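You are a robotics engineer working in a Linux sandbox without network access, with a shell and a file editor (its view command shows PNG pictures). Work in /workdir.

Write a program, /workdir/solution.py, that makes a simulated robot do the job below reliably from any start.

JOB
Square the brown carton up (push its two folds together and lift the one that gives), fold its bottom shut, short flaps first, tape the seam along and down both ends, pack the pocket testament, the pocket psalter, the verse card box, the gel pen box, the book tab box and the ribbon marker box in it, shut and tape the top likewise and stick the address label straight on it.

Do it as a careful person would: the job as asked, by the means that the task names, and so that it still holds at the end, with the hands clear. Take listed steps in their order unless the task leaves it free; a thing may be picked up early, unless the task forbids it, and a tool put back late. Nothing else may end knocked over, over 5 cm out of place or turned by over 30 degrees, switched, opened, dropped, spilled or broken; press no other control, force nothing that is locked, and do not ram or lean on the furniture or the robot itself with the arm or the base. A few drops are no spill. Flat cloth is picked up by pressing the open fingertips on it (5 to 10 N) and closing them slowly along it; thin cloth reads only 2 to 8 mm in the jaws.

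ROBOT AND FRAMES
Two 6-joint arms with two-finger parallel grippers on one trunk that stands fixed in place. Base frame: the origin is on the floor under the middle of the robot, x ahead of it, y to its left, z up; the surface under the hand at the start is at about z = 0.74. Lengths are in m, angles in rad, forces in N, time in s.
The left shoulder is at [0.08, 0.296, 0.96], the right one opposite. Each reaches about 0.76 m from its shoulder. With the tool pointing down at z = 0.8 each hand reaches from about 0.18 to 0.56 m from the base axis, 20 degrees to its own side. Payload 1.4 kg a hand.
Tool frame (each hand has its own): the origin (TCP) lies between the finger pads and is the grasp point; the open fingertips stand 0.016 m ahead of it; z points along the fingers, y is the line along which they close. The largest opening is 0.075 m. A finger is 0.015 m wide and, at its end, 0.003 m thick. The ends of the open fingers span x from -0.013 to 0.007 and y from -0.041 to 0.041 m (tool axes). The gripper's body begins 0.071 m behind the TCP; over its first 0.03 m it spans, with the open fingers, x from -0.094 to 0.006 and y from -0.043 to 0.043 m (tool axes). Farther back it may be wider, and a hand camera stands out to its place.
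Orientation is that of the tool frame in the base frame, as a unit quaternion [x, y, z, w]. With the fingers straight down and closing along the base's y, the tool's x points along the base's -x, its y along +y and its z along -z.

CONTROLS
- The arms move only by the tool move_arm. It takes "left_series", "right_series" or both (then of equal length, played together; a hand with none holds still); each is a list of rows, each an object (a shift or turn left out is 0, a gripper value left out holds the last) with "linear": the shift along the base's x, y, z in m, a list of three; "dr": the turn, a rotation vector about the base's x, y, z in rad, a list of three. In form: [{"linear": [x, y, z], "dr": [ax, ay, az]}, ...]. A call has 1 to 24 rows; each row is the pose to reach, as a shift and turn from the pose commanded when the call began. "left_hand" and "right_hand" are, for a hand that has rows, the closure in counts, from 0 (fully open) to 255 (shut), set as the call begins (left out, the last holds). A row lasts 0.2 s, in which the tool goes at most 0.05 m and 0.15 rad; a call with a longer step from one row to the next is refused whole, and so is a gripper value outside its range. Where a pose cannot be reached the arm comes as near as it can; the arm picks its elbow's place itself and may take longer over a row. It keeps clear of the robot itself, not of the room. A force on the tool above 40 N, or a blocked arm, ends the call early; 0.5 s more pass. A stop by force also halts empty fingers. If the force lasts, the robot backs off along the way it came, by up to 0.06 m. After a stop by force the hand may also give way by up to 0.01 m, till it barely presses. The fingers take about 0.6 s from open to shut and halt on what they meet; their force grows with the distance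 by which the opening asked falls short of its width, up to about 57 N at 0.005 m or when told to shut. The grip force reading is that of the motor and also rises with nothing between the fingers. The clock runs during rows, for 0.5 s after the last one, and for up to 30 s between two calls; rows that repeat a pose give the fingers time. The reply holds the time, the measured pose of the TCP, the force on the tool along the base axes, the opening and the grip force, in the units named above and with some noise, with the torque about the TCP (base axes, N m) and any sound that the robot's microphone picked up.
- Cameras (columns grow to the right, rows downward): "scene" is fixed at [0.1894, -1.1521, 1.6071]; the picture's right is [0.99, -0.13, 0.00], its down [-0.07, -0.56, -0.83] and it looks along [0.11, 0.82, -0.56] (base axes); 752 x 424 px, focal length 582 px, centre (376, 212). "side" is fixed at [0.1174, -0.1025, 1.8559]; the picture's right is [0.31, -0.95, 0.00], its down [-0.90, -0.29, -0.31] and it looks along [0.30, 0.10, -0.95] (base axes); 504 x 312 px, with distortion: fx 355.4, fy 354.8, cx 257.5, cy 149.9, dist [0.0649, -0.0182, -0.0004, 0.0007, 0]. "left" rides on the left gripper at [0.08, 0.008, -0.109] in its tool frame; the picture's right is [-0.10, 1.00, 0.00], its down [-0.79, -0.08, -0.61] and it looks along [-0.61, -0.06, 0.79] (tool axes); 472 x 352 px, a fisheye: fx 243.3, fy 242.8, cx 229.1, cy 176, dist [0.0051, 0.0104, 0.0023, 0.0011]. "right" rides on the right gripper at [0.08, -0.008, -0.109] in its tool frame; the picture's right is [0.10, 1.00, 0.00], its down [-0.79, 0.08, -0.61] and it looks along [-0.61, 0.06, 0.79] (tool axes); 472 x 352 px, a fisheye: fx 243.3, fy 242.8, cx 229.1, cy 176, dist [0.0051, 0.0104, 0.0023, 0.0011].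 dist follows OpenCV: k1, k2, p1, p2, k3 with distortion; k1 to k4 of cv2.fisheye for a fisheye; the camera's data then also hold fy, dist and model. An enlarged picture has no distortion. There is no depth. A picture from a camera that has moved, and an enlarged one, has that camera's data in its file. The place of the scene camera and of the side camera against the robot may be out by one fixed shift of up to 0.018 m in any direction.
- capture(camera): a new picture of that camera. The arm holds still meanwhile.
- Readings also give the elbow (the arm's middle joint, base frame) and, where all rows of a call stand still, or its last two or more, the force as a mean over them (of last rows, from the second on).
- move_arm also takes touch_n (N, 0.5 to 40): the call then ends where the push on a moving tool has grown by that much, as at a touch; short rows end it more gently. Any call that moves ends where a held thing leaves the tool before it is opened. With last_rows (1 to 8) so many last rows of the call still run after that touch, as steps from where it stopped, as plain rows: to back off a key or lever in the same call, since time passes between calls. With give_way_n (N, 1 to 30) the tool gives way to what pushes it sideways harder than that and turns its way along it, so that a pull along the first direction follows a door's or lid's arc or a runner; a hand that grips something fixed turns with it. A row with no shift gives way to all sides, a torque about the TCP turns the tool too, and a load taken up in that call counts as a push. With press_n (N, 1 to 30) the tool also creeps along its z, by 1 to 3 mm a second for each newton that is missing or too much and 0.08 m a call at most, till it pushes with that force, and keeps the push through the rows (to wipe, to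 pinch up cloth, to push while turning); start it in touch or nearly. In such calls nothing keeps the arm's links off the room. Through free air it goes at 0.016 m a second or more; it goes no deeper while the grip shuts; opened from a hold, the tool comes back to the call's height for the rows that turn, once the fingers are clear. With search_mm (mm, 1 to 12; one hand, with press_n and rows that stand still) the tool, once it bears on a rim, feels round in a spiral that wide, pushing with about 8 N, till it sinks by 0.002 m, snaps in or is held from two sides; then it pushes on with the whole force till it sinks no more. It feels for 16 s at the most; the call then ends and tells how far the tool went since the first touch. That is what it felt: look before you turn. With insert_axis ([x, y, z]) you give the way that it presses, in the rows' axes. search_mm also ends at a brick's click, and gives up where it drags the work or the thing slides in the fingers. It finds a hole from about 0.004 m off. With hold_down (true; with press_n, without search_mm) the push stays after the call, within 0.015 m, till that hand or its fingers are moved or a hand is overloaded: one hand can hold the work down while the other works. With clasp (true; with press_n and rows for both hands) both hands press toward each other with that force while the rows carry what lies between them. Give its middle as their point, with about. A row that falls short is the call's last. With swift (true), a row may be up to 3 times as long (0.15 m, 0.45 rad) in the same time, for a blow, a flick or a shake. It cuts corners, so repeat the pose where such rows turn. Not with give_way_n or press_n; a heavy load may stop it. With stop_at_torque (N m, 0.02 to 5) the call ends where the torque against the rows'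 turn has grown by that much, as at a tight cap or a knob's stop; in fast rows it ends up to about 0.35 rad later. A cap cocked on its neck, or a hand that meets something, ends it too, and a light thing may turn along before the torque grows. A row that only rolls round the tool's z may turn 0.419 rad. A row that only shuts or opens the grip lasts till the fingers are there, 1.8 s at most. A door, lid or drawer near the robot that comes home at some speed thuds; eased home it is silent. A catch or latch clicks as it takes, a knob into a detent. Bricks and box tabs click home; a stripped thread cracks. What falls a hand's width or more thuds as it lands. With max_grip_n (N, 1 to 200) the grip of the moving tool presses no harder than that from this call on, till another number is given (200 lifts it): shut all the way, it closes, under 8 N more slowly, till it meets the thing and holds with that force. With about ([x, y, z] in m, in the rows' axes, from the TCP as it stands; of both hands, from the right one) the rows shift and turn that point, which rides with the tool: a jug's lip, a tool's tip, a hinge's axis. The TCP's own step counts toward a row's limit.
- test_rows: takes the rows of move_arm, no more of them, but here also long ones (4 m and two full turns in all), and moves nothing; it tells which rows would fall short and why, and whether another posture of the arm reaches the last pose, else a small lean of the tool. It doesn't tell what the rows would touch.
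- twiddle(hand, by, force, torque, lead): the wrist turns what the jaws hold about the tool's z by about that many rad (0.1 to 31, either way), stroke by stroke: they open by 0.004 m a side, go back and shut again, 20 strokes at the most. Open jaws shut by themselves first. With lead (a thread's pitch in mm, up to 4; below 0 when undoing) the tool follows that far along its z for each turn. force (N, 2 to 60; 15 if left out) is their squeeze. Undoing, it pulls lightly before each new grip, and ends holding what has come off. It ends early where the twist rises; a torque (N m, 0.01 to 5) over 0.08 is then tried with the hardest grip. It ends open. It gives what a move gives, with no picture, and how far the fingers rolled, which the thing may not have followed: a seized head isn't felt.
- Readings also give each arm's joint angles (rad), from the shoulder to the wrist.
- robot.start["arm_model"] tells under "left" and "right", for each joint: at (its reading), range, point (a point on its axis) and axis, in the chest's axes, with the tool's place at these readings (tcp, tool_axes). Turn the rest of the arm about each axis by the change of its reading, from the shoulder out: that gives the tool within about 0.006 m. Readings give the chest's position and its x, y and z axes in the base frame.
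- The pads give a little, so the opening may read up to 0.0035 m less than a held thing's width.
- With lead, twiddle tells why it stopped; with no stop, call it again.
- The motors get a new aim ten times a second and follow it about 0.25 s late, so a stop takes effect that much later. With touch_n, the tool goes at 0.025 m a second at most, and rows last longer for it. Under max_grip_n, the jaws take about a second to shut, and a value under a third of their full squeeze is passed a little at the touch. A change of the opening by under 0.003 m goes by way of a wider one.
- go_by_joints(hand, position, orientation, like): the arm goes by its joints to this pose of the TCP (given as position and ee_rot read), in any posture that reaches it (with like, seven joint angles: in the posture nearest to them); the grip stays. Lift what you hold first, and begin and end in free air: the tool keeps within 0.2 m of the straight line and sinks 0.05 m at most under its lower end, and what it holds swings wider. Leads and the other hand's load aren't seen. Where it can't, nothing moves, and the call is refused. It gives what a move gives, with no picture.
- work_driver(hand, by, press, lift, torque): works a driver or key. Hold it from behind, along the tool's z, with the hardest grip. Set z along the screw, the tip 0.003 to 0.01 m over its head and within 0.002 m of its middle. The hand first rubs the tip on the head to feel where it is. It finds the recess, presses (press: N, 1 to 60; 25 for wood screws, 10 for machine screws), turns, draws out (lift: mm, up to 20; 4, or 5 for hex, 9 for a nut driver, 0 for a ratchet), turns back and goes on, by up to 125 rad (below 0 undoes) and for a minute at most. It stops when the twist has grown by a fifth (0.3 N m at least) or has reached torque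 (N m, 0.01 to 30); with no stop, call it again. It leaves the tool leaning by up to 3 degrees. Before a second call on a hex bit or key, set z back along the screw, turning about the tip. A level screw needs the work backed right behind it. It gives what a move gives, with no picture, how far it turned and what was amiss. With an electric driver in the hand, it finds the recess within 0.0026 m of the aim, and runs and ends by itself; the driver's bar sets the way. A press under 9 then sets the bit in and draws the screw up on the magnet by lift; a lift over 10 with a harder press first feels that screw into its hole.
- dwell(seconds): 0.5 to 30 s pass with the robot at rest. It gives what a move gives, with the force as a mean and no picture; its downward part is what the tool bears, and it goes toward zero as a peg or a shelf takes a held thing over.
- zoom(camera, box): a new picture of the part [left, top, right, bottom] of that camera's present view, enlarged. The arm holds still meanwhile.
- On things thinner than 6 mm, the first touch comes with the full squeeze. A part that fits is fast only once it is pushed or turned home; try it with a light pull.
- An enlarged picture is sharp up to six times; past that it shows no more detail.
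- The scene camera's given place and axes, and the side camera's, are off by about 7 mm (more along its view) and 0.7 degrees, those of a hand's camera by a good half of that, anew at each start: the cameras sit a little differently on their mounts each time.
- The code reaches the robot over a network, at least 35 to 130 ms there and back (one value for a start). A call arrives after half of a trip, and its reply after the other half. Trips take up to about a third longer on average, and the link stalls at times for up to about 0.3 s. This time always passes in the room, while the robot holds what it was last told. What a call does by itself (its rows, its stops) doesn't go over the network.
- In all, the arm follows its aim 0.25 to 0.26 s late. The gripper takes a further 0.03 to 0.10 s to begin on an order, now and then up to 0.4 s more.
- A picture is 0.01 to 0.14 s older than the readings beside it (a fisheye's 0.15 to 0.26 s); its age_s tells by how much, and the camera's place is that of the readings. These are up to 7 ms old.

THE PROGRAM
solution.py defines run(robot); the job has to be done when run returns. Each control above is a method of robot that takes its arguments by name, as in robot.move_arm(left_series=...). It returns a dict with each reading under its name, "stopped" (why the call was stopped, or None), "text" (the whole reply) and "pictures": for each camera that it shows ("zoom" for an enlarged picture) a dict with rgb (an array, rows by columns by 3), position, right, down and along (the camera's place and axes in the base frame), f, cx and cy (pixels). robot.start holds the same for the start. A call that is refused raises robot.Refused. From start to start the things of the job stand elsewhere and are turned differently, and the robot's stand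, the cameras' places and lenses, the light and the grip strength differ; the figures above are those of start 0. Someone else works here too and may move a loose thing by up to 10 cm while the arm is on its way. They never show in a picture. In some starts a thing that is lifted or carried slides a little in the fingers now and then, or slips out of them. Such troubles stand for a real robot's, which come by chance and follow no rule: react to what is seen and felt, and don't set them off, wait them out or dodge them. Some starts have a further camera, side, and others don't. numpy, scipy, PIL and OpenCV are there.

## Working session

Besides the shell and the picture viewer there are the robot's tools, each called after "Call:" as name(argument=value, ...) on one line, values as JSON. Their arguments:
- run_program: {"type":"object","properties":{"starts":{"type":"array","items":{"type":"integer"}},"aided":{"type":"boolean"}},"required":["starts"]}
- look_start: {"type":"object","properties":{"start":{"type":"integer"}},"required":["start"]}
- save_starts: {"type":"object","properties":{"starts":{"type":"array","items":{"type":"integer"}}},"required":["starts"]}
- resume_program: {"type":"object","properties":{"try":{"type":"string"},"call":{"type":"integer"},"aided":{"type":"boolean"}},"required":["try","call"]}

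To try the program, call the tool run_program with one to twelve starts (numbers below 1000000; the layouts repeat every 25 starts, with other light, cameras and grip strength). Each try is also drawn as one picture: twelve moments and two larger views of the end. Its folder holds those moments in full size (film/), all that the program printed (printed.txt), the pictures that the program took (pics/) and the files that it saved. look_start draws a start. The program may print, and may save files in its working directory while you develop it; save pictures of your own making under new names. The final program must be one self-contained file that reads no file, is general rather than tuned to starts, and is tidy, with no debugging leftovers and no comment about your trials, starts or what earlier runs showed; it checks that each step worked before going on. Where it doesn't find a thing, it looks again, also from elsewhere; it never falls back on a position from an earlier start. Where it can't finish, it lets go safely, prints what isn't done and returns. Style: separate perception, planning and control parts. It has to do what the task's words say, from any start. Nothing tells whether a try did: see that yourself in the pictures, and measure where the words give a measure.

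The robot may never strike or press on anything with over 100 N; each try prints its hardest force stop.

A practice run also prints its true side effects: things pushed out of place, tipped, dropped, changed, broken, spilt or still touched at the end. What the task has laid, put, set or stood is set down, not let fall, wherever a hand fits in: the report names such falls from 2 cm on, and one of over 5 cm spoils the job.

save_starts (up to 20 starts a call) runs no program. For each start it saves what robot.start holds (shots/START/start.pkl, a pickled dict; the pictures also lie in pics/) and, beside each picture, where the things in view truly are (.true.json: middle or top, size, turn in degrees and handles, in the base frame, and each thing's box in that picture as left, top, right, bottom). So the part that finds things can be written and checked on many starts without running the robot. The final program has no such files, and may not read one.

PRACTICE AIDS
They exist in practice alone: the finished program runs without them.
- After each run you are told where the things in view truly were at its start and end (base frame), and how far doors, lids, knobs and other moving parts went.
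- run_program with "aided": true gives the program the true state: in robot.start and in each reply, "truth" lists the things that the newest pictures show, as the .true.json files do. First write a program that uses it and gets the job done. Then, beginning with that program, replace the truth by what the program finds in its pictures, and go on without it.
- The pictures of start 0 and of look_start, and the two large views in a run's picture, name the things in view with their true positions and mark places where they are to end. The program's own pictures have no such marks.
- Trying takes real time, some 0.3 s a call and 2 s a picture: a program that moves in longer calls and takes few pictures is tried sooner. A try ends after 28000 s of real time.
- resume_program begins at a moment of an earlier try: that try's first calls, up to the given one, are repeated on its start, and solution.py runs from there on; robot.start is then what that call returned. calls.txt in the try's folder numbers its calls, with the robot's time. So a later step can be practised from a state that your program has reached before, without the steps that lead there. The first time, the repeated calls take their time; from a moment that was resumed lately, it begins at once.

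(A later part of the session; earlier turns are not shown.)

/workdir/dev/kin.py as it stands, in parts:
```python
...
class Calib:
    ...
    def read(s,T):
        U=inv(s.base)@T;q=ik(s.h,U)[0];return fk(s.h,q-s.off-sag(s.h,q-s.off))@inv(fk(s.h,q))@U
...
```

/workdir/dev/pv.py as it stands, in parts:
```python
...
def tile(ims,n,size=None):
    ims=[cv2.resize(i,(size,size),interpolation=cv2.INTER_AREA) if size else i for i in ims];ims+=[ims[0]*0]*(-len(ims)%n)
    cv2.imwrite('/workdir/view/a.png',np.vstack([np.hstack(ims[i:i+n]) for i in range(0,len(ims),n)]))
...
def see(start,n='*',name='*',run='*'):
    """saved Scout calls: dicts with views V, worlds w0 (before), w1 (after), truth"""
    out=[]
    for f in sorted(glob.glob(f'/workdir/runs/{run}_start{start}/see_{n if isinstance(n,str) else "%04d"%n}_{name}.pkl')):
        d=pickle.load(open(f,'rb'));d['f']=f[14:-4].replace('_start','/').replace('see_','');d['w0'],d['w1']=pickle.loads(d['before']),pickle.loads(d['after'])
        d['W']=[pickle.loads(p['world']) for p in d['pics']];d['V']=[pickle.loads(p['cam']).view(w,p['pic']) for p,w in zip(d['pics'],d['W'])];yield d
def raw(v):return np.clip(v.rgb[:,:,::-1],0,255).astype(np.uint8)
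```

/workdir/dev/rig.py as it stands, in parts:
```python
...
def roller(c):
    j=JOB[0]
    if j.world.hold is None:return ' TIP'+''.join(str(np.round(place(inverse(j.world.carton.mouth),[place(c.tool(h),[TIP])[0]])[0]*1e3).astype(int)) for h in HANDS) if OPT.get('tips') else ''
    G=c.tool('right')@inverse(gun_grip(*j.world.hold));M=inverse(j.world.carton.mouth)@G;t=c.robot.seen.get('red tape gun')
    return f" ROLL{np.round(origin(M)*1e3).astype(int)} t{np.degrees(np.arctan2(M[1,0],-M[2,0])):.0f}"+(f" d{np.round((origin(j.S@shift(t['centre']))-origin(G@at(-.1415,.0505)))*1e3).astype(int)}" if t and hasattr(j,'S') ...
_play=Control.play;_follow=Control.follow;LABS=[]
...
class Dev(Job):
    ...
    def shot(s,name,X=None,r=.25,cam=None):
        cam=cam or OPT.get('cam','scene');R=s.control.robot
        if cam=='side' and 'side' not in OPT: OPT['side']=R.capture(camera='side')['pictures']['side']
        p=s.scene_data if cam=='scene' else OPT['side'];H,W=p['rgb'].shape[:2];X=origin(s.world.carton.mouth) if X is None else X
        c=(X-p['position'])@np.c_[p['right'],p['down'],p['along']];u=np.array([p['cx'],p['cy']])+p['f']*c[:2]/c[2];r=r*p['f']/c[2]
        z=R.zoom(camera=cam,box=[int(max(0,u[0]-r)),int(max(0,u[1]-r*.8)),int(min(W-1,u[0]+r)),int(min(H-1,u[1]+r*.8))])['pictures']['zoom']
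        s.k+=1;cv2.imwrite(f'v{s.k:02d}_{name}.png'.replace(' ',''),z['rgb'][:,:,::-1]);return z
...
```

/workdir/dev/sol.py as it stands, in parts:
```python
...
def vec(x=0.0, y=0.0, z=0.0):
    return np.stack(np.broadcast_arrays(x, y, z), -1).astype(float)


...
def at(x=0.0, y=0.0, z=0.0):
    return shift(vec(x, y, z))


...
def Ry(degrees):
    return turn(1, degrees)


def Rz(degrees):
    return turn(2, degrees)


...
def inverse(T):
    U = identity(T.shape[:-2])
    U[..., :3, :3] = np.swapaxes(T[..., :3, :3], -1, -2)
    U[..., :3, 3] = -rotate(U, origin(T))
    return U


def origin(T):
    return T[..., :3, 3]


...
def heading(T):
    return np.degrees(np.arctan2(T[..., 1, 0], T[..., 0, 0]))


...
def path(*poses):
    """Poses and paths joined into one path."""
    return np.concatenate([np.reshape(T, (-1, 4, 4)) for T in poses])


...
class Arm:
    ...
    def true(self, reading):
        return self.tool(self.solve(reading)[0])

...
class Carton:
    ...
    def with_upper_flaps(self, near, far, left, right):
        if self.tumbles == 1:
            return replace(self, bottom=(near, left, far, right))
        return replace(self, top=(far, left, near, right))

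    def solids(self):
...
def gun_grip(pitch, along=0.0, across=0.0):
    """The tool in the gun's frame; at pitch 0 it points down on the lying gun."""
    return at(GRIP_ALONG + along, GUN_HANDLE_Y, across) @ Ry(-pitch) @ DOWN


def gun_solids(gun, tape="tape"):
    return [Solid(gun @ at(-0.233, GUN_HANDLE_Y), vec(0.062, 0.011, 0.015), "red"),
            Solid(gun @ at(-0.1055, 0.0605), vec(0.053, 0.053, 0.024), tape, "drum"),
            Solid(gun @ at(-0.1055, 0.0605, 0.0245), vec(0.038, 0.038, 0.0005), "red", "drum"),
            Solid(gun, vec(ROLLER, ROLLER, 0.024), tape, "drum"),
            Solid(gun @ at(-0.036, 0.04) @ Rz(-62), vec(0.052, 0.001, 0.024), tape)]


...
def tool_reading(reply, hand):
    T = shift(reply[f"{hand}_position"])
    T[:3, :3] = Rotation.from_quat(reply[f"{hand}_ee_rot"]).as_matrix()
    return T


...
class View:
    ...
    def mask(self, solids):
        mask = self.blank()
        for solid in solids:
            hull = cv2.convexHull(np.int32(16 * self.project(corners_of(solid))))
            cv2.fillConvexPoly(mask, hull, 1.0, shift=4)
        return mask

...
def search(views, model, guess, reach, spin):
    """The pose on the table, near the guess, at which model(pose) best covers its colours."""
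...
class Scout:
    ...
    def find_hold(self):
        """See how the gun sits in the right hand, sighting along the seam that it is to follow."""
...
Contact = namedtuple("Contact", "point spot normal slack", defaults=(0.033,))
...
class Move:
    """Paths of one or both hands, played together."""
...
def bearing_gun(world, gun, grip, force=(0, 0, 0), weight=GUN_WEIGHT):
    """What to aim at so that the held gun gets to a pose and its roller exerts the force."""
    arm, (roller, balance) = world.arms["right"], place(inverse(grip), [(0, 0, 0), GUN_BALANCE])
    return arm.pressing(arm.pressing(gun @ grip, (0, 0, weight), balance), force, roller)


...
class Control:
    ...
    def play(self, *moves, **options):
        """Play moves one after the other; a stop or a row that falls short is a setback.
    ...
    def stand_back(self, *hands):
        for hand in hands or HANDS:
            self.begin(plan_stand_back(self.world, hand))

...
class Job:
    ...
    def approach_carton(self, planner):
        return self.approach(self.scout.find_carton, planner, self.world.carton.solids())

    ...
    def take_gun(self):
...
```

View /workdir/view/a.png

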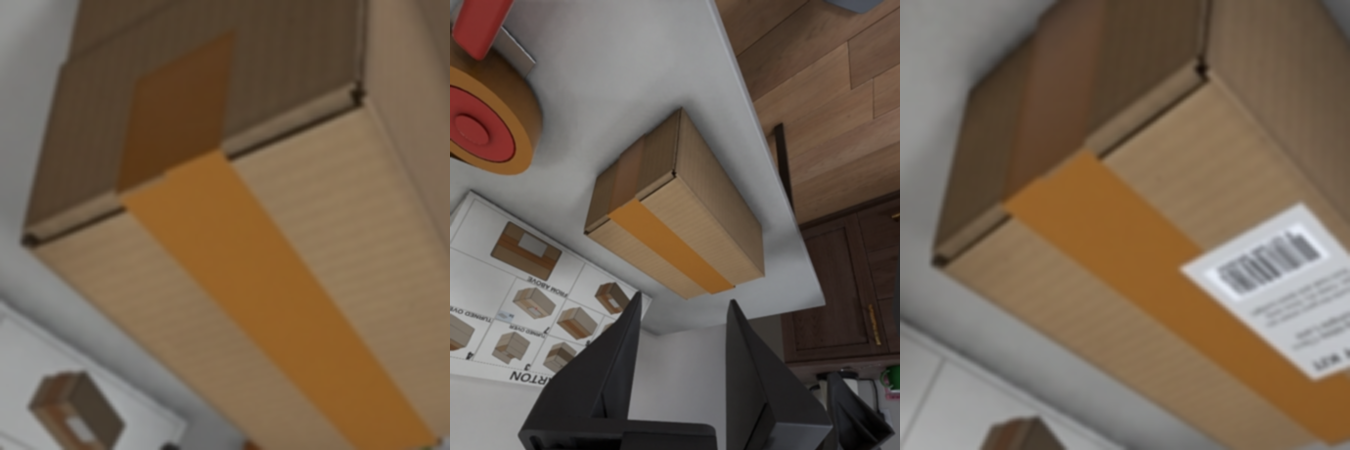

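```bash
cd /workdir && f(){ awk "/== step 4/,/== step 5/" runs/078_start$1/log.txt | sed 's/carton\[/[/; s/gun\[.*t[0-9]*//; s/ d\[[^]]*\]//' ; }; f 302 | head -32 | cut -c1-190; for s in 300 305 321; do echo $s; f $s | grep -v "^  #" | cut -c1-170 | head -22; done
```

```text
== step 4 call 219 492s cpu 47 tape the bottom
  *222 find_gun home 0,0,0 true 2,-5,0 q 0.78 0s
 plan take_gun 1.71 0.0s pitch=20 rear=66 slide=0 lag=1 
  *225 stayed True q 0.74@3 0s
  #226 take_gun.lower r:e[ 0 -2  1] F[0 0 2]  | [0.305, -0.045, 0.866] y-93.0 t90 fb=52 
  #227 None r:e[ 1 -1  0] F[-4 -1  3] w=0.0221  | [0.305, -0.045, 0.866] y-93.0 t90 fb=52 
  #229 take_gun.swivel r:e[ -7   0 -22] F[-4  0 -2] ROLL[ 296 -266 -161] t1  | [0.305, -0.045, 0.866] y-93.0 t90 bb=52 fb=52
  #230 None r:e[ -7   0 -22] F[-1 -1 -3] w=0.0216 ROLL[ 296 -266 -161] t1  | [0.305, -0.045, 0.866] y-93.0 t90 bb=52 fb=52
  #231 take_gun.lift r:e[ -6  -1 -25] F[ 1  0 -8] ROLL[ 281 -267 -123] t1  | [0.305, -0.045, 0.866] y-93.0 t90 bb=52 fb=52
 plan show_gun 2.96 0.0s y=-0.04 tilt=40 
  *238 find_hold 151 3 -1 true [-3. -0.  1.] tilt 89/94 yaw 92/96.0 q 0.89@4 0.81@5 1.00 0s
 plan tack 0.96 0.1s hold_y=0.08 hold_lean=40 start_y=-0.000679 run_tilt=45 
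  *242 stayed True q 0.72@2 0s
  #243 tack.hold l:e[  8 -20  22] F[-1  2 25] ROLL[  23 -593  290] t-26  | [0.306, -0.045, 0.866] y-93.0 t90
  #245 tack.near r:e[ -3  -6 -20] F[3 0 0] ROLL[ 2 -3 61] t45  | [0.306, -0.046, 0.866] y-93.0 t90
  #246 tack.touch r:e[ 0 -1  1] F[0 0 3] ROLL[ 0 -3 12] t45  | [0.306, -0.046, 0.866] y-93.0 t90
  #247 tack.press r:e[15 10 37] F[ 0 -2  7] ROLL[-4 -6  5] t44  | [0.306, -0.046, 0.866] y-93.0 t90
  #248 tack.roll 0 r:e[16 12 41] F[ 1  0 11] ROLL[-2 -2  2] t45  | [0.307, -0.046, 0.866] y-93.0 t90 lb=93
  #249 tack.roll 1 r:e[ 9 14 31] F[1 0 8] ROLL[-10 -24   5] t47  | [0.307, -0.046, 0.866] y-93.0 t90 lb=93
  #250 tack.roll 2 r:e[ 3 16 21] F[-1  3  3] ROLL[-14 -57   6] t47  | [0.307, -0.046, 0.866] y-93.0 t90 lb=93
  #251 tack.roll 3 r:e[-2 15 14] F[-3  3  2] ROLL[-13 -94   6] t47  | [0.307, -0.046, 0.866] y-93.0 t90 lb=93
  #252 tack.over r:e[ 3 -7 -7] F[-1  2 -6] ROLL[   3 -140   11] t56  | [0.307, -0.046, 0.866] y-93.0 t90 lb=93
  #253 tack.hover l:e[ 4 -1 -1] F[-6  4 -4] ROLL[   2 -140   11] t56  | [0.305, -0.045, 0.866] y-92.0 t90 bb=53 fb=53
 plan strip_end 0.93 6.6s lean=56.2 depth=0.03 tilt=56.9 
  #256 strip_end.round r:e[ 2 -7 -6] F[-1  0 -1] l:e[0 0 3] F[2 2 2] ROLL[   1 -140  -18] t57  | [0.305, -0.046, 0.866] y-92.0 t90 bb=53 fb=53
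  #257 strip_end.near r:e[ 2 -7 -7] F[ 4 -5 -1] l:e[0 0 2] F[1 2 3] ROLL[   1 -130  -21] t56  | [0.305, -0.052, 0.866] y-92.0 t90 bb=53 fb=53
  #258 strip_end.meet r:e[  7 -16  -9] F[ 1 -4 -3] l:e[1 1 0] F[3 2 1] ROLL[   0 -128  -21] t56  | [0.305, -0.052, 0.866] y-92.0 t90 bb=53 fb=53
  #259 strip_end.set r:e[ 13 -23 -13] F[-1  1 -7] l:e[ 1  3 -3] F[1 5 2] ROLL[  -3 -126  -14] t57 R | [0.304, -0.052, 0.867] y-92.0 t90 bb=53 fb=53
  #260 strip_end.press r:e[ 17 -30 -13] F[ 1 -8 -4] l:e[ 2  4 -5] F[-5  6  1] ROLL[  -5 -123  -10] t57  | [0.304, -0.052, 0.867] y-92.0 t90 bb=53 fb=53
  #261 strip_end.down r:e[ 17 -30 -10] F[-2 -9 -1] l:e[ 2  4 -5] F[-4  7  2] ROLL[  -3 -122  -51] t56 R | [0.305, -0.051, 0.866] y-92.0 t90 bb=53 fb=53
  #262 strip_end.cut r:e[ 14 -37  -1] F[ -2 -12  -3] l:e[ 4  5 -2] F[ 3 12  2] ROLL[  38 -146  -41] t30  | [0.323, -0.058, 0.871] y-85.0 t90 bb=56 fb=55
  #263 strip_end.off r:e[ -2  -6 -11] F[-3  3 -8] l:e[0 0 0] F[-5 -2  1] ROLL[   5 -169  -50] t35  | [0.303, -0.042, 0.866] y-93.0 t90 bb=53 fb=53
300
== step 4 call 169 378s cpu 36 tape the bottom
  *172 find_gun home 2,0,0 true 5,-4,0 q 0.74 0s
 plan take_gun 0.98 0.3s pitch=3.65 rear=70.7 slide=0.02 lag=1.31 
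  *175 stayed True q 0.68@2 0s
 plan show_gun 2.87 0.0s y=-0.04 tilt=40 
  *189 find_hold 155 2 -1 true [-3.  0. -2.] tilt 89/94 yaw 96/101.0 q 0.80@8 0.88@9 0.92 1s
 plan tack 1.02 0.4s hold_y=0.08 hold_lean=40 start_y=-0.00382 run_tilt=46.3 
  *193 stayed False q 0.81@7 0s
  *200 find_carton 379,-18,2 t1 w89 55/49/81/83 true 3,-1,0 t1 w88 52/52/90/90 q 0.83 1s
 plan tack 1.01 0.4s hold_y=0.08 hold_lean=40 start_y=-0.00382 run_tilt=46.3 
 plan strip_end 1.14 0.0s lean=55 depth=0.03 tilt=57 
  *231 find_carton 382,-14,4 t1 w88 89/91/82/84 true 3,0,0 t1 w88 90/90/90/90 q 0.84 0.78 0.84 0.84 0.84 2s
 plan show_gun 3.07 0.0s y=-0.04 tilt=40 
  *238 find_hold 159 2 -19 true [ 7.  2. -2.] tilt 88/92 yaw 100/99.0 q 0.81@5 0.90@5 0.58 0s
 plan strip -0.75 7.1s hold_y=-0.02 hold_yaw=-27.5 hold_lean=72 tilt=9.31 run_tilt=31 hold:l.free[1]=-0.75(cam/stand)
tape the bottom: there is no room for the hands
 plan show_gun 4.08 0.0s y=-0.04 tilt=40 
  *249 find_hold 159 1 -19 true [ 7.  3. -2.] tilt 90/89 yaw 94/94.0 q 0.82@5 0.90@5 0.62 0s
 plan strip -0.75 6.6s hold_y=-0.02 hold_yaw=-27.5 hold_lean=72 tilt=9.22 run_tilt=31 hold:l.free[1]=-0.75(cam/stand)
tape the bottom: there is no room for the hands
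 plan show_gun 4.08 0.0s y=-0.04 tilt=40 
  *260 find_hold 159 2 -19 true [ 8.  2. -2.] tilt 90/89 yaw 94/93.0 q 0.84@5 0.90@5 0.62 0s
305
== step 4 call 171 404s cpu 50 tape the bottom
  *174 find_gun home 1,-6,-1 true 4,-6,0 q 0.78 0s
 plan take_gun 1.71 0.0s pitch=20 rear=66 slide=0 lag=1 
  *177 stayed True q 0.84@2 0s
 plan show_gun 2.70 0.0s y=-0.04 tilt=40 
  *190 find_hold 147 6 -1 true [-3.  1.  0.] tilt 88/94 yaw 98/102.0 q 0.85@7 0.87@7 0.91 0s
 plan tack 1.00 0.0s hold_y=0.08 hold_lean=40 start_y=0 run_tilt=45 
  *194 stayed True q 0.73@4 0s
 plan strip_end 0.55 5.6s lean=47.5 depth=0.0314 tilt=56.9 near:l.joint[0]=0.55[ -13   18   36   19   45 -115] meet:l.joint[0]=0.55[ -14   18   36   19   46 -115]
  *224 find_carton 388,-48,5 t1 w89 90/50/81/83 true 1,-1,0 t1 w88 90/90/93/91 q 0.91 0.89 0.91 0.91 0.91 2s
tape the bottom: the tape does not hold the flaps
 plan show_gun 2.82 0.0s y=-0.04 tilt=40 
  *234 find_hold 148 6 -4 true [-0.  0.  0.] tilt 90/91 yaw 95/98.0 q 0.68@3 0.87@5 0.66 0s
 plan tack 1.02 0.0s hold_y=0.08 hold_lean=40 start_y=0 run_tilt=45 
  *238 stayed True q 0.75@2 0s
 plan strip_end 0.11 6.0s lean=45.6 depth=0.0327 tilt=57 near:l.joint[0]=0.11[ -14   16   37   18   42 -117] meet:l.joint[0]=0.11[ -14   16   37   18   43 -117]
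  *268 find_carton 392,-47,6 t1 w89 91/49/81/82 true 2,-2,-1 t1 w88 90/90/93/91 q 0.89 0.88 0.89 0.89 0.89 2s
tape the bottom: the tape does not hold the flaps
 plan show_gun 2.80 0.0s y=-0.04 tilt=40 
  *278 find_hold 148 6 -5 true [-0.  0.  1.] tilt 89/90 yaw 95/99.0 q 0.61@3 0.86@6 0.64 0s
 plan tack 1.03 0.0s hold_y=0.08 hold_lean=40 start_y=0 run_tilt=45 
  *282 stayed True q 0.68@3 0s
321
== step 4 call 235 569s cpu 62 tape the bottom
  *238 find_gun home 2,0,0 true 4,-5,-1 q 0.74 0s
 plan take_gun 0.95 0.1s pitch=28.2 rear=66.3 slide=0.00268 lag=1 
  *241 stayed True q 0.74@1 0s
 plan show_gun 2.79 0.0s y=-0.04 tilt=40 
  *255 find_hold 155 7 -0 true [-0.  2.  0.] tilt 85/88 yaw 84/90.0 q 0.91@6 0.77@4 0.87 0s
 plan tack 0.98 0.5s hold_y=0.0829 hold_lean=40 start_y=-0.00351 run_tilt=47 
  *260 stayed True q 0.68@4 0s
 plan strip_end 1.18 0.0s lean=55 depth=0.03 tilt=57 
stopped in row 6 (right hand): the held thing left the tool; the commanded pose is now the measured one
  *292 find_carton 374,38,5 t1 w88 89/91/83/85 true 2,-1,0 t1 w88 90/90/93/90 q 0.79 0.76 0.80 0.78 0.79 2s
tape the bottom: the tape gun has slipped out of the hand
  *297 find_gun home -121,-35,0 true 20,20,12 q 0.53 0s
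 plan take_gun 0.83 1.8s pitch=-16.3 rear=69.3 slide=0.00969 lag=1.19 lower:r.free[0]=0.83(cam/stand)
  *300 stayed False q 0.24@32 0s
  *303 find_gun home -131,-55,-11 true 9,0,1 q 0.40 0s
 plan take_gun 0.87 1.9s pitch=-16.3 rear=69.6 slide=-0.00527 lag=1 lower:r.free[0]=0.87(cam/stand)
tape the bottom: stopped in row 4 (right hand): the force on the tool passed its limit at 50 N (the readings are from after the stop); the commanded pose is now the measu
  *311 find_gun home -118,-32,-1 true 6,0,1 q 0.71 0s
 plan take_gun 0.87 1.9s pitch=-16.3 rear=69.5 slide=0.000527 lag=1.06 lower:r.free[0]=0.87(cam/stand)
  *314 stayed True q 0.71@1 0s
tape the bottom: stopped in row 5 (right hand): the force on the tool passed its limit at 40 N (the readings are from after the stop); the commanded pose is now the measu
```

```bash
cd /workdir && cat > tools/rips <<'E'
#!/usr/bin/env python3
import re,glob,sys
for f in sorted(sum((glob.glob(f'/workdir/runs/{a}*/log.txt') for a in sys.argv[1:]),[])):
    row=None;hold=''
    for l in open(f):
        if 'find_hold' in l and 'true' in l:m=re.search(r'find_hold (\S+) \S+ (\S+).*tilt (\S+) yaw (\S+)',l);hold=f"{m[1]},{m[2]} t{m[3]} y{m[4].replace('.0','')}"
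        if l.startswith('== step'):st=l.split()[2]
        m=re.match(r'  #(\d+) (tack|strip|strip_end)\.(\w+)( \d)? .*ROLL\[ *(\S+) +(\S+) +(\S+)\] t\S+(?: d\[ *(\S+)[^]]*\])? ([A-Z]*)',l)
        if not m:continue
        if m[3]=='hold':
            if row:print(row)
            row=f"{f[14:17]}/{f.split('start')[1].split('/')[0]} s{st} #{m[1]} {m[2][:2]} {hold}:"
        elif row and m[3] in('meet','set','up','touch','press','roll','down','cut') and (m[2],m[3])!=('strip_end','up'):
            if (m[2],m[3])==('strip_end','meet') or (m[2],m[3])==('strip','touch'):row+=' |'
            row+=f" {int(m[5])+int(m[8] or 0)}{m[9]}"
    if row:print(row)
E
chmod +x tools/rips; tools/rips 077 078
```

```text
077/203 s4 #219 ta 144,-0 t89/92 y91/98: 4R 5 7 -1R 0R 3R | 11 7R 10 17R 28S
077/203 s4 #262 st 147,-16 t88/92 y99/100: -4 -2R 0RR | -13R -9 -3 -7R -13RRR -14R | 2 1R 0 6R 18S
078/300 s4 #202 ta 155,-1 t89/94 y96/101: 2R -1 1 -4R -9R -9R | 4 2R 1 4R 17S
078/301 s4 #219 ta 157,0 t90/93 y94/101: -1R -4R -1 -7R -11 -12 | 4 2R 1 5R 13S
078/301 s4 #263 st 157,-0 t90/93 y96/103: -1 0R 2R | -2 -3 -3 -3RR -4RR -8RR | 3 0R -1 3R 14S
078/302 s4 #243 ta 151,-1 t89/94 y92/96: -3 -5 -5 -13 -17 -16 | 0 -3R -5 -2R 39
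078/302 s4 #287 ta 155,-2 t88/94 y93/97: 3R 0 1 -6R -8R -8R | 5 4R 3 4R 16S
078/302 s4 #329 st 154,-3 t89/91 y87/90: -7 -7 -5 | -5 -9 -8 -18 -13 -13 | 2 0R -1 0R 19S
078/302 s4 #379 st 157,-3 t89/93 y90/93: 0 -1R 1R | 1R -2 1 0RR -8RRR -5RRR | 5 2R 2 5R 17S
078/302 s13 #726 ta 145,-1 t90/92 y94/98: 2R 1 3R -6R -8R -7R | 10R 8R 7 10RSR 20S
078/302 s13 #768 st 148,-12 t88/92 y98/97: -2 -3R 0R | -8R -9 -4 -7RR -10RR -12RRR | 2 -1R 0 4RSR 17S
078/305 s4 #195 ta 147,-1 t88/94 y98/102: 2R 2 4R -5R -8R -7R | 7 4R 3 8R 22S
078/305 s4 #239 ta 148,-4 t90/91 y95/98: -1R -1 2R -6R -9 -6 | 6 2R 2 5R 17S
078/305 s4 #283 ta 148,-5 t89/90 y95/99: 0R -2R 0 -8R -10 -7 | 4 -1R -2 4R 13S
078/307 s4 #224 ta 143,1 t85/89 y82/89: 0R 0 2R -6R -7R -7R | 2R 1 1 6R 20S
078/307 s4 #265 st 149,-18 t86/93 y103/101: -8 -7R -5R | -14R -13 -10 -13R -18RR -18RR | -7 -9R -8 -4R 8S
078/307 s13 #586 ta 152,-20 t84/94 y106/103: -7R -10 -8 -16R -20R -22 | -4 -7SR -7 -4RSR 11S
078/307 s13 #628 st 152,-19 t90/89 y91/89: -7 -6R -9R | -15 -38 -40
078/307 s13 #667 ta 152,-19 t89/89 y96/95: -6R -7 -5 -15R -16R -15R | -1 -6R -7 -3RSR 9S
078/307 s13 #709 st 153,-20 t90/90 y95/94: -8 -7R -9R | -10 -34R -37
078/307 s13 #784 st 144,-1 t90/93 y100/106: 3 3R -3R | -12 -41 -46
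078/321 s4 #261 ta 155,-0 t85/88 y84/90: 1R -5 0R -6R -9R -13 | 3 2 2 3R 16S
```

```bash
cd /workdir && python3 - <<'E'
p='/workdir/dev/rig.py';s=open(p).read()
s=s.replace('''.0505)))*1e3).astype(int)}" if t and hasattr''','''.0505)))*1e3).astype(int)}T{t['tilt']}" if t and hasattr''');open(p,'w').write(s)
p='/workdir/tools/rips';s=open(p).read()
s=s.replace(r"[^]]*\])? ([A-Z]*)",r"[^]]*\](?:T\d+)?)? ([A-Z]*)");open(p,'w').write(s)
E
cat > dev/xstick.py <<'E'
import sys; sys.path.insert(0,'/workdir/dev')
import rig
from sol import *
def go(job):
    w,c=job.world,job.control;rig.OPT['verbose']=False
    job.take_gun();job.scout.find_hold();c.stand_back('right')
    plan,moves=job.approach_carton(plan_tack);c.play(moves['hold']);w.carton=w.carton.with_upper_flaps(90,90,90,90);c.go(moves['near'])
    M,grip=w.carton.mouth,gun_grip(*w.hold)
    def mv(x,roll,z,f,step=.008,rest=0):
        gun=M@at(x,-.04,z)@Ry(90+roll)@Rz(45)
        return Move({'right':bearing_gun(w,gun,grip,vec(z=-f))},step,rest,feel={'right':Contact(origin(inverse(grip)),origin(gun),vec(z=1))} if f else {})
    for roll in(0,-5,5,10):
        for x in(-.03,-.02,-.01,0,.01,.02,.03):
            c.play(mv(x,roll,.03,0,.03),mv(x,roll,.012,4,rest=1),mv(x,roll,.012,12,rest=1));o=f"{roll} {x} {rig.roller(c)} {c.heard}"
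            c.play(mv(x,roll,.02,0),mv(x,roll,.16 if c.heard else .04,0,.03));print(o,c.heard)
E
cat > solution.py <<'E'
import sys; sys.path.insert(0,'/workdir/dev')
import rig,xstick
def run(robot):
    job=rig.run(robot,src='078_start302',step=4,upto=3)
    xstick.go(job)
E
tools/build
```

```text
(no output)
```

Call:
resume_program(try="078_start302", call=219, aided=true)

```text
start 302: the program ran to its end; ended at 771 s after 165 calls; force stops 0; side effects: kit carton back bottom is still touched; kit carton front bottom is still touched; kit gun is still touched; picture: runs/087_start302/film.png
truly, at the start (base frame, m): brown carton middle [0.424, 0.054, 0.742], turned -81.0 degrees; pocket testament middle [0.356, 0.241, 0.752], turned -110.0 degrees; brown carton inside top [0.38, 0.047, 0.818], turned -81.0 degrees; pocket psalter middle [0.368, 0.376, 0.749], turned -19.0 degrees; verse card box middle [0.54, 0.312, 0.752], turned -97.0 degrees; gel pen box middle [0.662, 0.327, 0.751], turned -8.0 degrees; book tab box middle [0.481, 0.404, 0.75], turned 71.0 degrees; ribbon marker box middle [0.476, 0.24, 0.75], turned -83.0 degrees; address label middle [0.394, -0.435, 0.815], turned -97.0 degrees; brown carton front bottom flap middle [0.336, 0.04, 0.742], turned to 0.0 degrees (shut 90.0, open 0.0); brown carton left bottom flap middle [0.335, 0.076, 0.748], turned to 0.0 degrees (shut 90.0, open 0.0); brown carton back bottom flap middle [0.36, -0.108, 0.751], turned to 0.0 degrees (shut 90.0, open 0.0); brown carton right bottom flap middle [0.369, -0.142, 0.744], turned to -0.0 degrees (shut 90.0, open 0.0); brown carton left wall middle [0.418, 0.089, 0.748], turned to 2.0 degrees (shut 90.0, open 0.0); brown carton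 back wall middle [0.447, -0.094, 0.751], turned to 178.0 degrees (shut 90.0, open 0.0); brown carton right wall middle [0.453, -0.129, 0.744], turned to 2.0 degrees (shut 90.0, open 0.0)
truly, at the end (base frame, m): brown carton middle [0.306, -0.047, 0.866], turned -93.0 degrees; pocket testament middle [0.356, 0.241, 0.752], turned -110.0 degrees; brown carton inside top [0.383, -0.051, 0.911], turned -93.0 degrees; pocket psalter middle [0.368, 0.376, 0.749], turned -19.0 degrees; verse card box middle [0.54, 0.312, 0.752], turned -97.0 degrees; gel pen box middle [0.662, 0.327, 0.751], turned -8.0 degrees; book tab box middle [0.481, 0.404, 0.75], turned 71.0 degrees; ribbon marker box middle [0.476, 0.24, 0.75], turned -83.0 degrees; address label middle [0.394, -0.435, 0.815], turned -97.0 degrees; brown carton left bottom flap middle [0.388, 0.025, 0.909], turned to 95.9 degrees (shut 90.0, open 0.0); brown carton left wall middle [0.389, 0.063, 0.866], turned to 91.6 degrees (shut 90.0, open 0.0); brown carton back bottom flap middle [0.422, -0.048, 0.917], turned to 90.5 degrees (shut 90.0, open 0.0); brown carton front bottom flap middle [0.345, -0.049, 0.917], turned to 90.5 degrees (shut 90.0, open 0.0); red tape gun middle [0.437, -0.157, 1.092], turned 102.0 degrees; brown carton back wall middle [0.46, -0.05, 0.866], turned to 88.4 degrees (shut 90.0, open 0.0); brown carton left top flap middle [0.389, 0.062, 0.781], turned to 1.0 degrees (shut 90.0, open 0.0)
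truly, parts that move: brown carton front bottom flap turns from 90 (shut) to 0 (open) degrees: 0 at the start, -1.5 to 90.6 on the way, 90.5 at the end; brown carton left bottom flap turns from 90 (shut) to 0 (open) degrees: 0 at the start, 0 to 155.2 on the way, 95.9 at the end; brown carton back bottom flap turns from 90 (shut) to 0 (open) degrees: 0 at the start, -1.5 to 90.6 on the way, 90.5 at the end; brown carton right bottom flap turns from 90 (shut) to 0 (open) degrees: -0 at the start, -0 to 151.7 on the way, 89.9 at the end; brown carton left wall turns from 90 (shut) to 0 (open) degrees: 2 at the start, 2 to 135.1 on the way, 91.6 at the end; brown carton back wall turns from 90 (shut) to 0 (open) degrees: 178 at the start, 45 to 178 on the way, 88.4 at the end; brown carton right wall turns from 90 (shut) to 0 (open) degrees: 2 at the start, 2 to 135.1 on the way, 91.5 at the end; brown carton left top flap turns from 90 (shut) to 0 (open) degrees: 0 at the start, 0 to 2 on the way, 1 at the end
```

```bash
cd /workdir; cut -c1-200 runs/087*/log.txt
```

```text
== step 4 call 219 492s cpu 1 tape the bottom
  *222 find_gun home 0,0,0 true 2,-5,0 q 0.79 0s
  *225 stayed True q 0.74@3 0s
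  *238 find_hold 151 4 -1 true [-3. -1.  1.] tilt 89/94 yaw 92/97.0 q 0.88@3 0.83@5 0.93 0s
  *242 stayed True q 0.73@2 0s
0 -0.03  ROLL[-32 -44   7] t45 d[-2  2  4]T94 [] []
0 -0.02  ROLL[-23 -42   7] t45 d[-2  2  3]T94 [] []
0 -0.01  ROLL[-12 -45   7] t44 d[-3  3  3]T94 [] []
0 0  ROLL[ -2 -43   7] t45 d[-2  2  3]T94 [] []
0 0.01  ROLL[  8 -42   7] t45 d[-2  2  3]T94 ['rip'] ['snap']
0 0.02  ROLL[ 19 -42   7] t45 d[-2  3  3]T94 ['rip'] ['snap']
0 0.03  ROLL[ 27 -45   7] t45 d[-2  4  3]T94 ['rip'] ['snap']
-5 -0.03  ROLL[-34 -41   6] t45 d[-3  2  5]T89 [] []
-5 -0.02  ROLL[-25 -43   6] t45 d[-3  2  5]T89 [] []
-5 -0.01  ROLL[-14 -43   6] t45 d[-2  2  5]T89 [] []
-5 0  ROLL[ -5 -41   6] t45 d[-2  2  5]T89 [] []
-5 0.01  ROLL[  5 -43   7] t45 d[-2  3  3]T90 ['rip'] ['snap']
-5 0.02  ROLL[ 15 -41   7] t45 d[-1  2  3]T89 ['rip'] ['snap']
-5 0.03  ROLL[ 25 -41   6] t45 d[-1  2  5]T89 ['rip'] ['snap']
5 -0.03  ROLL[-31 -44   8] t45 d[0 2 3]T99 [] []
5 -0.02  ROLL[-22 -45   8] t45 d[-2  4  3]T99 [] []
5 -0.01  ROLL[-12 -43   8] t45 d[-1  2  3]T99 [] []
5 0  ROLL[  0 -45   8] t45 d[-2  4  3]T99 ['rip'] ['snap']
5 0.01  ROLL[  8 -44   8] t45 d[-1  3  3]T99 ['rip'] ['snap']
5 0.02  ROLL[ 18 -44   8] t45 d[-2  3  3]T99 ['rip'] ['snap']
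5 0.03  ROLL[ 29 -44   7] t45 d[-1  4  3]T99 ['rip'] ['snap']
10 -0.03  ROLL[-30 -44   7] t45 d[-2  3  3]T105 [] []
10 -0.02  ROLL[-21 -44   7] t45 d[-3  3  3]T105 [] []
10 -0.01  ROLL[-10 -46   6] t45 d[-4  3  4]T105 [] []
10 0  ROLL[  0 -47   6] t45 d[-4  3  4]T105 [] []
10 0.01  ROLL[  9 -46   6] t45 d[-4  3  3]T106 ['rip'] ['snap']
10 0.02  ROLL[ 19 -43  12] t45 d[3 6 0]T102 ['rip'] ['rip', 'snap']
10 0.03  ROLL[ 29 -43  11] t45 d[3 5 0]T102 [] []
```

```bash
cd /workdir; cat src/42_fitting.py; cat > /tmp/a.py <<'E'
import sys;sys.path.insert(0,'/workdir/dev')
from pv import *
ims=[]
for s,n in ((302,238),(307,'058*'),(302,721)):
    for d in see(s,n,'find_hold',run='078'):
        w=d['w1'];T=w.arms['right'].true(tool_reading(d['reply'],'right'))
        for v in d['V']:
            im=raw(v)
            for S in gun_solids(T@inverse(gun_grip(*w.hold))):cv2.drawContours(im,cv2.findContours((v.mask([S])>.5).astype(np.uint8),cv2.RETR_LIST,cv2.CHAIN_APPROX_NONE)[0],-1,(0,255,0),1)
            cv2.drawContours(im,cv2.findContours((v.mask(w.carton.solids())>.5).astype(np.uint8),cv2.RETR_LIST,cv2.CHAIN_APPROX_NONE)[0],-1,(255,255,0),1)
            ims.append(im)
tile(ims[::2]+ims[1::2],3)
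E
tools/py /tmp/a.py
```

```text
def search(views, model, guess, reach, spin):
    """The pose on the table, near the guess, at which model(pose) best covers its colours."""
    rims = {}
    for solid in model(np.eye(4)):
        if solid.colour:
            u = np.linspace(-1, 1, 5)
            rim = UNIT_DRUM[30::4] if solid.form == "drum" else np.vstack(
                [vec(u, -1, 1), vec(u, 1, 1), vec([-1, 1], 0, 1)])
            inner = place(solid.pose, rim * np.maximum(solid.half - 0.002, 0))
            rims[solid.colour] = np.vstack([rims.get(solid.colour, np.zeros((0, 3))), inner])
    points = np.vstack(list(rims.values()))
    middle = points.mean(0) * (1, 1, 0)
    outward = 0.012 + 0.1 * norm(points - middle).max()

    def pose(trials):
        return guess @ shift(middle + trials * (1, 1, 0)) @ Rz(trials[..., 2]) @ shift(-middle)

    def score(trials):
        total, poses = 0.0, pose(trials)
        for view in views:
            for colour, inner in rims.items():
                outer = inner + outward * unit((inner - inner.mean(0)) * (1, 1, 0))
                vote = (view.shade(colour) - 0.25) * view.clear
                total += (sample(vote, view.project(place(poses, inner))).sum(1)
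                          - 0.5 * sample(view.shade(colour), view.project(place(poses, outer))).sum(1))
        return total

    random, limit = np.random.default_rng(0), np.array([reach, reach, spin])
    trials = random.uniform(-limit, limit, (1 + int(80 * reach), 1000, 3))
    leads = np.vstack(trials)[np.argsort(np.hstack([score(batch) for batch in trials]))[-50:]]
    for spread in (0.015, 0.01, 0.007, 0.005, 0.003, 0.002):
        steps = random.normal(0, spread * np.array([1, 1, 20 / outward]), (15, *leads.shape))
        trials = np.clip([leads, *(leads + steps)], -limit, limit)
        scores = score(np.vstack(trials)).reshape(len(trials), -1)
        leads = trials[scores.argmax(0), np.arange(len(leads))]
    return pose(leads[scores.max(0).argmax()])


# Points of a model's outline, as weights of its corners, with the edges found for them.
Edges = namedtuple("Edges", "weights pixels normals sought")


def all_corners(solids):
    return np.concatenate([corners_of(solid) for solid in solids])


def outline(view, solids, colour):
    """The points at which that colour should end in the view, and the directions out of it."""
    corners = all_corners(solids)
    pixels, basis = view.project(corners), np.eye(len(corners))
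    weights, normals, first = [], [], 0
    for solid in solids:
        own = first + np.arange(len(corners_of(solid)))
        first = own[-1] + 1
        if solid.colour != colour:
            continue
        if solid.form == "sheet":       # its rim is dark, so only the face in view counts
            own = own[4:] if place(inverse(solid.pose), [origin(view.pose)])[0, 2] > 0 else own[:4]
        ring = own[cv2.convexHull(np.float32(pixels[own]), returnPoints=False)[:, 0]]
        for a, b in zip(ring, np.roll(ring, -1)):
            count = int(min(norm(pixels[b] - pixels[a]) / 5 + 0.5, norm(corners[b] - corners[a]) / 0.005))
            share = (np.arange(count)[:, None] + 0.5) / max(count, 1)
            weights.append((1 - share) * basis[a] + share * basis[b])
            normals.append(np.tile(unit(pixels[b] - pixels[a])[::-1] * (1, -1), (count, 1)))
    weights, normals = np.vstack(weights), np.vstack(normals)
    probes = view.project(weights @ corners)[None] + np.array([-5, 2, 4, 7])[:, None, None] * normals
    faces = [s._replace(half=s.half * (1, 1, s.form != "sheet")) for s in solids if s.colour == colour]
    free = (sample(view.mask(faces), probes[2:]).max(0) < 0.5) & (sample(view.clear, probes).min(0) > 0.5)
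    return weights[free], normals[free]


def find_edges(view, solids, reach):
    """Look across the model's outline, up to reach pixels far, for where its colours do end."""
    corners, found, sought = all_corners(solids), [], 0
    across = np.arange(-reach - 4, reach + 4.1, 0.5)
    for colour in {solid.colour for solid in solids} - {None}:
        weights, normals = outline(view, solids, colour)
        if not len(weights):
            continue
        lines = view.project(weights @ corners)[:, None] + across[:, None] * normals[:, None]
        sums = np.cumsum(sample(view.shade(colour), lines), 1)
        drop = (2 * sums[:, 8:-8] - sums[:, 2:-14] - sums[:, 14:-2]) / 6
        rows, best = np.arange(len(lines)), (drop - 0.15 * np.abs(across[8:-8]) / reach).argmax(1)
        window = lines[rows[:, None], best[:, None] + np.arange(2, 16)]
        rgb = sample(view.rgb, window)
        strength = rgb.mean(-1) if colour == "white" else np.ptp(rgb, axis=-1)
        slope = np.maximum(-np.diff(strength), 1e-3)[..., None] ** 2
        pixels = (slope * (window[:, 1:] + window[:, :-1]) / 2).sum(1) / slope.sum(1)
        good = (drop[rows, best] > 0.5) & (sample(view.clear, window).min(1) > 0.5)
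        found.append((weights[good], pixels[good], normals[good]))
        sought += len(lines)
    nothing = (np.zeros((0, len(corners))), np.zeros((0, 2)), np.zeros((0, 2)))
    return Edges(*(np.vstack(column) for column in zip(nothing, *found)), sought)


def misfit(view, edges, corners, pose=None):
    return ((view.project(edges.weights @ corners, pose) - edges.pixels) * edges.normals).sum(1)


def refine(views, model, spread, reaches=(12, 6, 4)):
    """The small changes x for which model(x) fits the edges, and the share of them that agree."""
    x = np.zeros(len(spread))
    for reach in reaches:
        edges = [find_edges(view, model(x), reach) for view in views]

        def residuals(x):
            corners = all_corners(model(x))
            return np.concatenate([misfit(*pair, corners) for pair in zip(views, edges)] + [x / spread])

        fit = least_squares(residuals, x, x_scale=spread, loss="cauchy", f_scale=reach / 4, max_nfev=15)
        x = fit.x
    return x, (np.abs(fit.fun[:-len(x)]) < 3).sum() / max(sum(e.sought for e in edges), 25)


def displacement(views, solids):
    """The small level shift with which the solids fit the views, and how well they then fit."""
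    x, quality = refine(views, lambda x: moved(at(*x), solids), [0.01, 0.01], (20, 10))
    return vec(*x), quality


def nudged(pose, x):
    return pose @ at(x[0], x[1]) @ Rz(x[2])


def locate(views, model, guess, reach, spin):
    """The pose of a rigid thing that lies on the table, and how well it fits (0 to 1)."""
    pose = search(views, model, guess, reach, spin)
    x, quality = refine(views, lambda x: model(nudged(pose, x)), [0.01, 0.01, 5])
    return nudged(pose, x), quality


def coverage(views, solids):
    """The solid angles of the solids' pictures that have their colour, and that have not."""
    areas = np.zeros(2)
    for view in views:
        for colour in {solid.colour for solid in solids} - {None}:
            mask = view.mask([solid for solid in solids if solid.colour == colour]) * view.clear
            right = (mask * view.shade(colour)).sum()
            areas += np.array([right, mask.sum() - right]) / view.focal ** 2
    return areas


def agreement(views, solids):
    return coverage(views, solids) @ (1, -1)


def fit_carton(views, guess, reach):
    """The carton's pose and angles near those guessed, and how well they fit."""
    ground = search(views, lambda ground: replace(guess, ground=ground).solids(), guess.ground, reach, 15 + 250 * reach)

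    def varied(x):
        carton = replace(guess, ground=nudged(ground, x), wall=guess.wall + x[3])
        return carton.with_upper_flaps(*np.minimum(carton.upper_flaps + x[4:], 95)) if len(x) > 4 else carton

    spread = [0.01, 0.01, 5, 5 if guess.loose else 1] + [2] * 4 * (guess.tumbles % 2)
    x, quality = refine(views, lambda x: varied(x).solids(), spread, (20, 10, 5))
    return varied(x), quality


def fit_hold(views, tool, guess):
    """How the tool holds the gun, and how well that fits."""
    def model(hold):
        return gun_solids(tool @ inverse(gun_grip(*hold)), "card")      # gloss makes the roll pale

    trials = [guess + (pitch, along, 0) for pitch in range(-40, 31, 4) for along in (-0.015, 0, 0.015)]
    hold = max(trials, key=lambda trial: agreement(views, model(trial)))
    x, quality = refine(views, lambda x: model(hold + x), [3, 0.004, 0.002])
    return hold + x, quality


def taped_shares(views, carton):
    """For each part of the strip in view, the share of its length at which tape is seen.

    The glossy tape has no fixed colour, but at both its edges it differs from the card.
    """
    u, mouth, shares = np.linspace(0, 1, 14), carton.mouth, {}
    parts = {"left end": (vec(0, END_WALL, -0.008 - 0.035 * u), vec(y=1)),
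             "seam": (vec(0, (2 * u - 1) * (END_WALL - 0.009), 0), vec(z=1)),
             "right end": (vec(0, -END_WALL, -0.008 - 0.035 * u), vec(y=-1))}
    for name, (line, normal) in parts.items():
        points, taped = place(mouth, line[:, None] + vec(np.linspace(-0.05, 0.05, 51))), []
        for view in views:
            if unit(origin(view.pose) - points.mean((0, 1))) @ rotate(mouth, normal) > 0.4:
                tone = np.log(cv2.blur(sample(view.rgb, view.project(points)), (3, 1)) + 4)
                tone = np.concatenate([np.diff(tone), 0.3 * tone[..., :1]], -1)
                edge = norm(tone[:, 7:] - tone[:, :-7]) > 0.06
                taped.append((edge[:, 24:] & edge[:, :-24]).any(1))
        if taped:
            shares[name] = np.any(taped, 0).mean()
    return shares


def flat_solids(ground):
    """The upper layer of the flat carton, and what sticks out of the lower one."""
    solids = Carton(ground).solids()
    return solids[3:9] + [flap._replace(pose=flap.pose @ at(y=0.033), half=flap.half - vec(y=0.039))
                          for flap in solids[1:3]]


def settle(views, ground):
    """Nudge the flat carton's pose for as long as it then covers its colour better."""
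    best = agreement(views, flat_solids(ground))
    for step in (0.04, 0.04, 0.02, 0.02, 0.01, 0.01, 0.005):
        for x in step * np.array([(1, 0, 0), (-1, 0, 0), (0, 1, 0), (0, -1, 0), (0, 0, 300), (0, 0, -300)]):
            while (score := agreement(views, flat_solids(nudged(ground, x)))) > best:
                best, ground = score, nudged(ground, x)
    return ground


def calibrate(views, guess):
    """Both arms' errors and the flat carton's pose, such that all views of it agree."""
    spread = np.r_[Arm.ERROR_SPREAD, Arm.ERROR_SPREAD, 0.1, 0.1, 20]

    def unpack(x):
        return {"left": Arm("left", x[:18]), "right": Arm("right", x[18:36])}, nudged(guess, x[36:])

    def residuals(x):
        arms, ground = unpack(x)
        corners = all_corners(flat_solids(ground))
        misfits = np.concatenate([misfit(view, found, corners, view.pose_on(arms[view.hand]))
                                  for view, found in zip(views, edges)])
        return np.r_[0.3 * misfits / (1 + (4 * misfits / reach) ** 2) ** 0.4, x / spread]

    x = np.zeros(len(spread))
    grounds = [settle([view], guess) for view in views]
    for reach in (25, 14, 7, 4, 3):
        edges = [find_edges(view, flat_solids(ground), reach) for view, ground in zip(views, grounds)]
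        x = least_squares(residuals, x, x_scale=spread, max_nfev=8).x
        arms, ground = unpack(x)
        grounds = [ground] * len(views)
        for view in views:
            view.pose = view.pose_on(arms[view.hand])
    corners = all_corners(flat_solids(ground))
    qualities = [(np.abs(misfit(view, found, corners)) < 2).sum() / max(found.sought, 25)
                 for view, found in zip(views, edges)]
    return arms, ground, np.array(qualities)
```

View /workdir/view/a.png

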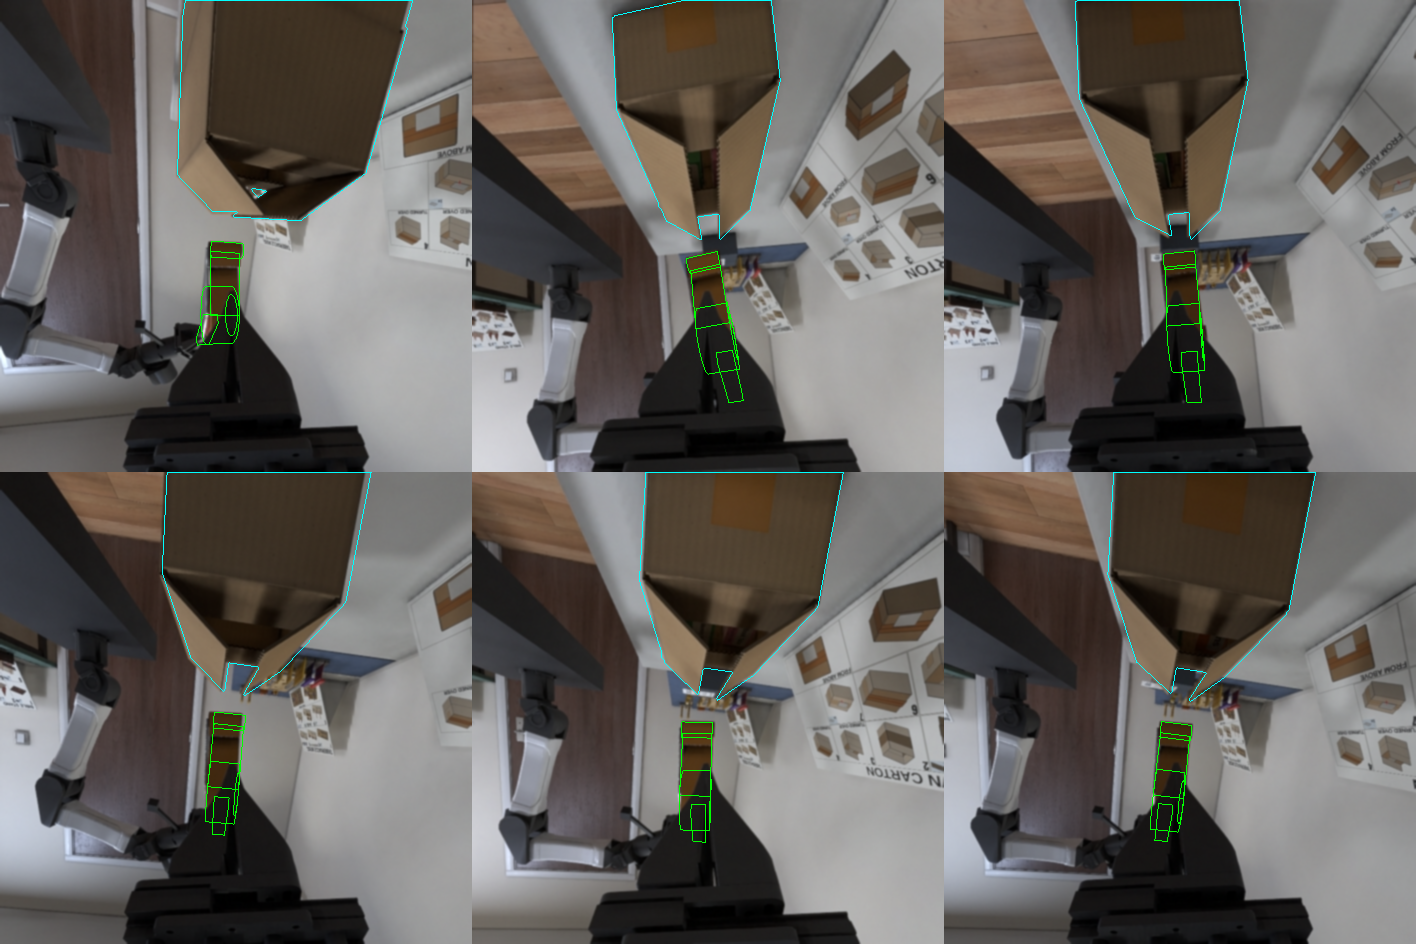

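```bash
cd /workdir && sed -n '243,268p' runs/087_start302/calls.txt | cut -c1-100 | tr '\n' ';'; cat > solution.py <<'E'
import sys; sys.path.insert(0,'/workdir/dev')
import rig
from sol import *
def run(robot):
    job=rig.run(robot,src='078_start302',step=4,upto=3)
    w,c=job.world,job.control;rig.OPT['verbose']=False
    job.take_gun();job.scout.find_hold()
    X=vec(.383,-.09,.93)
    job.shot('show',X+vec(z=.06),.13)
    c.stand_back('right')
    plan,moves=job.approach_carton(plan_tack);c.play(moves['hold']);w.carton=w.carton.with_upper_flaps(90,90,90,90);c.go(moves['near'])
    M,grip=w.carton.mouth,gun_grip(*w.hold)
    def mv(x,roll,z,f,step=.008,rest=0):
        gun=M@at(x,-.04,z)@Ry(90+roll)@Rz(45)
        return Move({'right':bearing_gun(w,gun,grip,vec(z=-f))},step,rest,feel={'right':Contact(origin(inverse(grip)),origin(gun),vec(z=1))} if f else {})
    c.play(mv(0,0,.02,0,.03));job.shot('a',X,.1);print(rig.roller(c),c.robot.seen.get('red tape gun'))
    c.play(mv(0,0,.012,4,rest=1),mv(0,0,.012,12,rest=1));job.shot('b',X,.1);print(rig.roller(c),c.heard,c.robot.seen.get('red tape gun'))
    print(origin(M),heading(M),origin(job.S),heading(job.S),job.scene_data['position'])
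E
```

```text
243 544.6 s move_arm;244 549.4 s move_arm;245 550.5 s move_arm;246 552.3 s move_arm;247 554.0 s move_arm;248 556.2 s move_arm;249 557.0 s move_arm;250 557.8 s move_arm;251 559.5 s move_arm;252 561.3 s move_arm;253 563.4 s move_arm;254 564.2 s move_arm;255 564.9 s move_arm;256 566.7 s move_arm;257 568.4 s move_arm;258 570.6 s move_arm;259 571.3 s move_arm;260 572.1 s move_arm;261 573.9 s move_arm;262 575.6 s move_arm;263 577.9 s move_arm;264 578.6 s move_arm;265 579.4 s move_arm;266 581.1 s move_arm;267 582.9 s move_arm;268 585.2 s move_arm;
```

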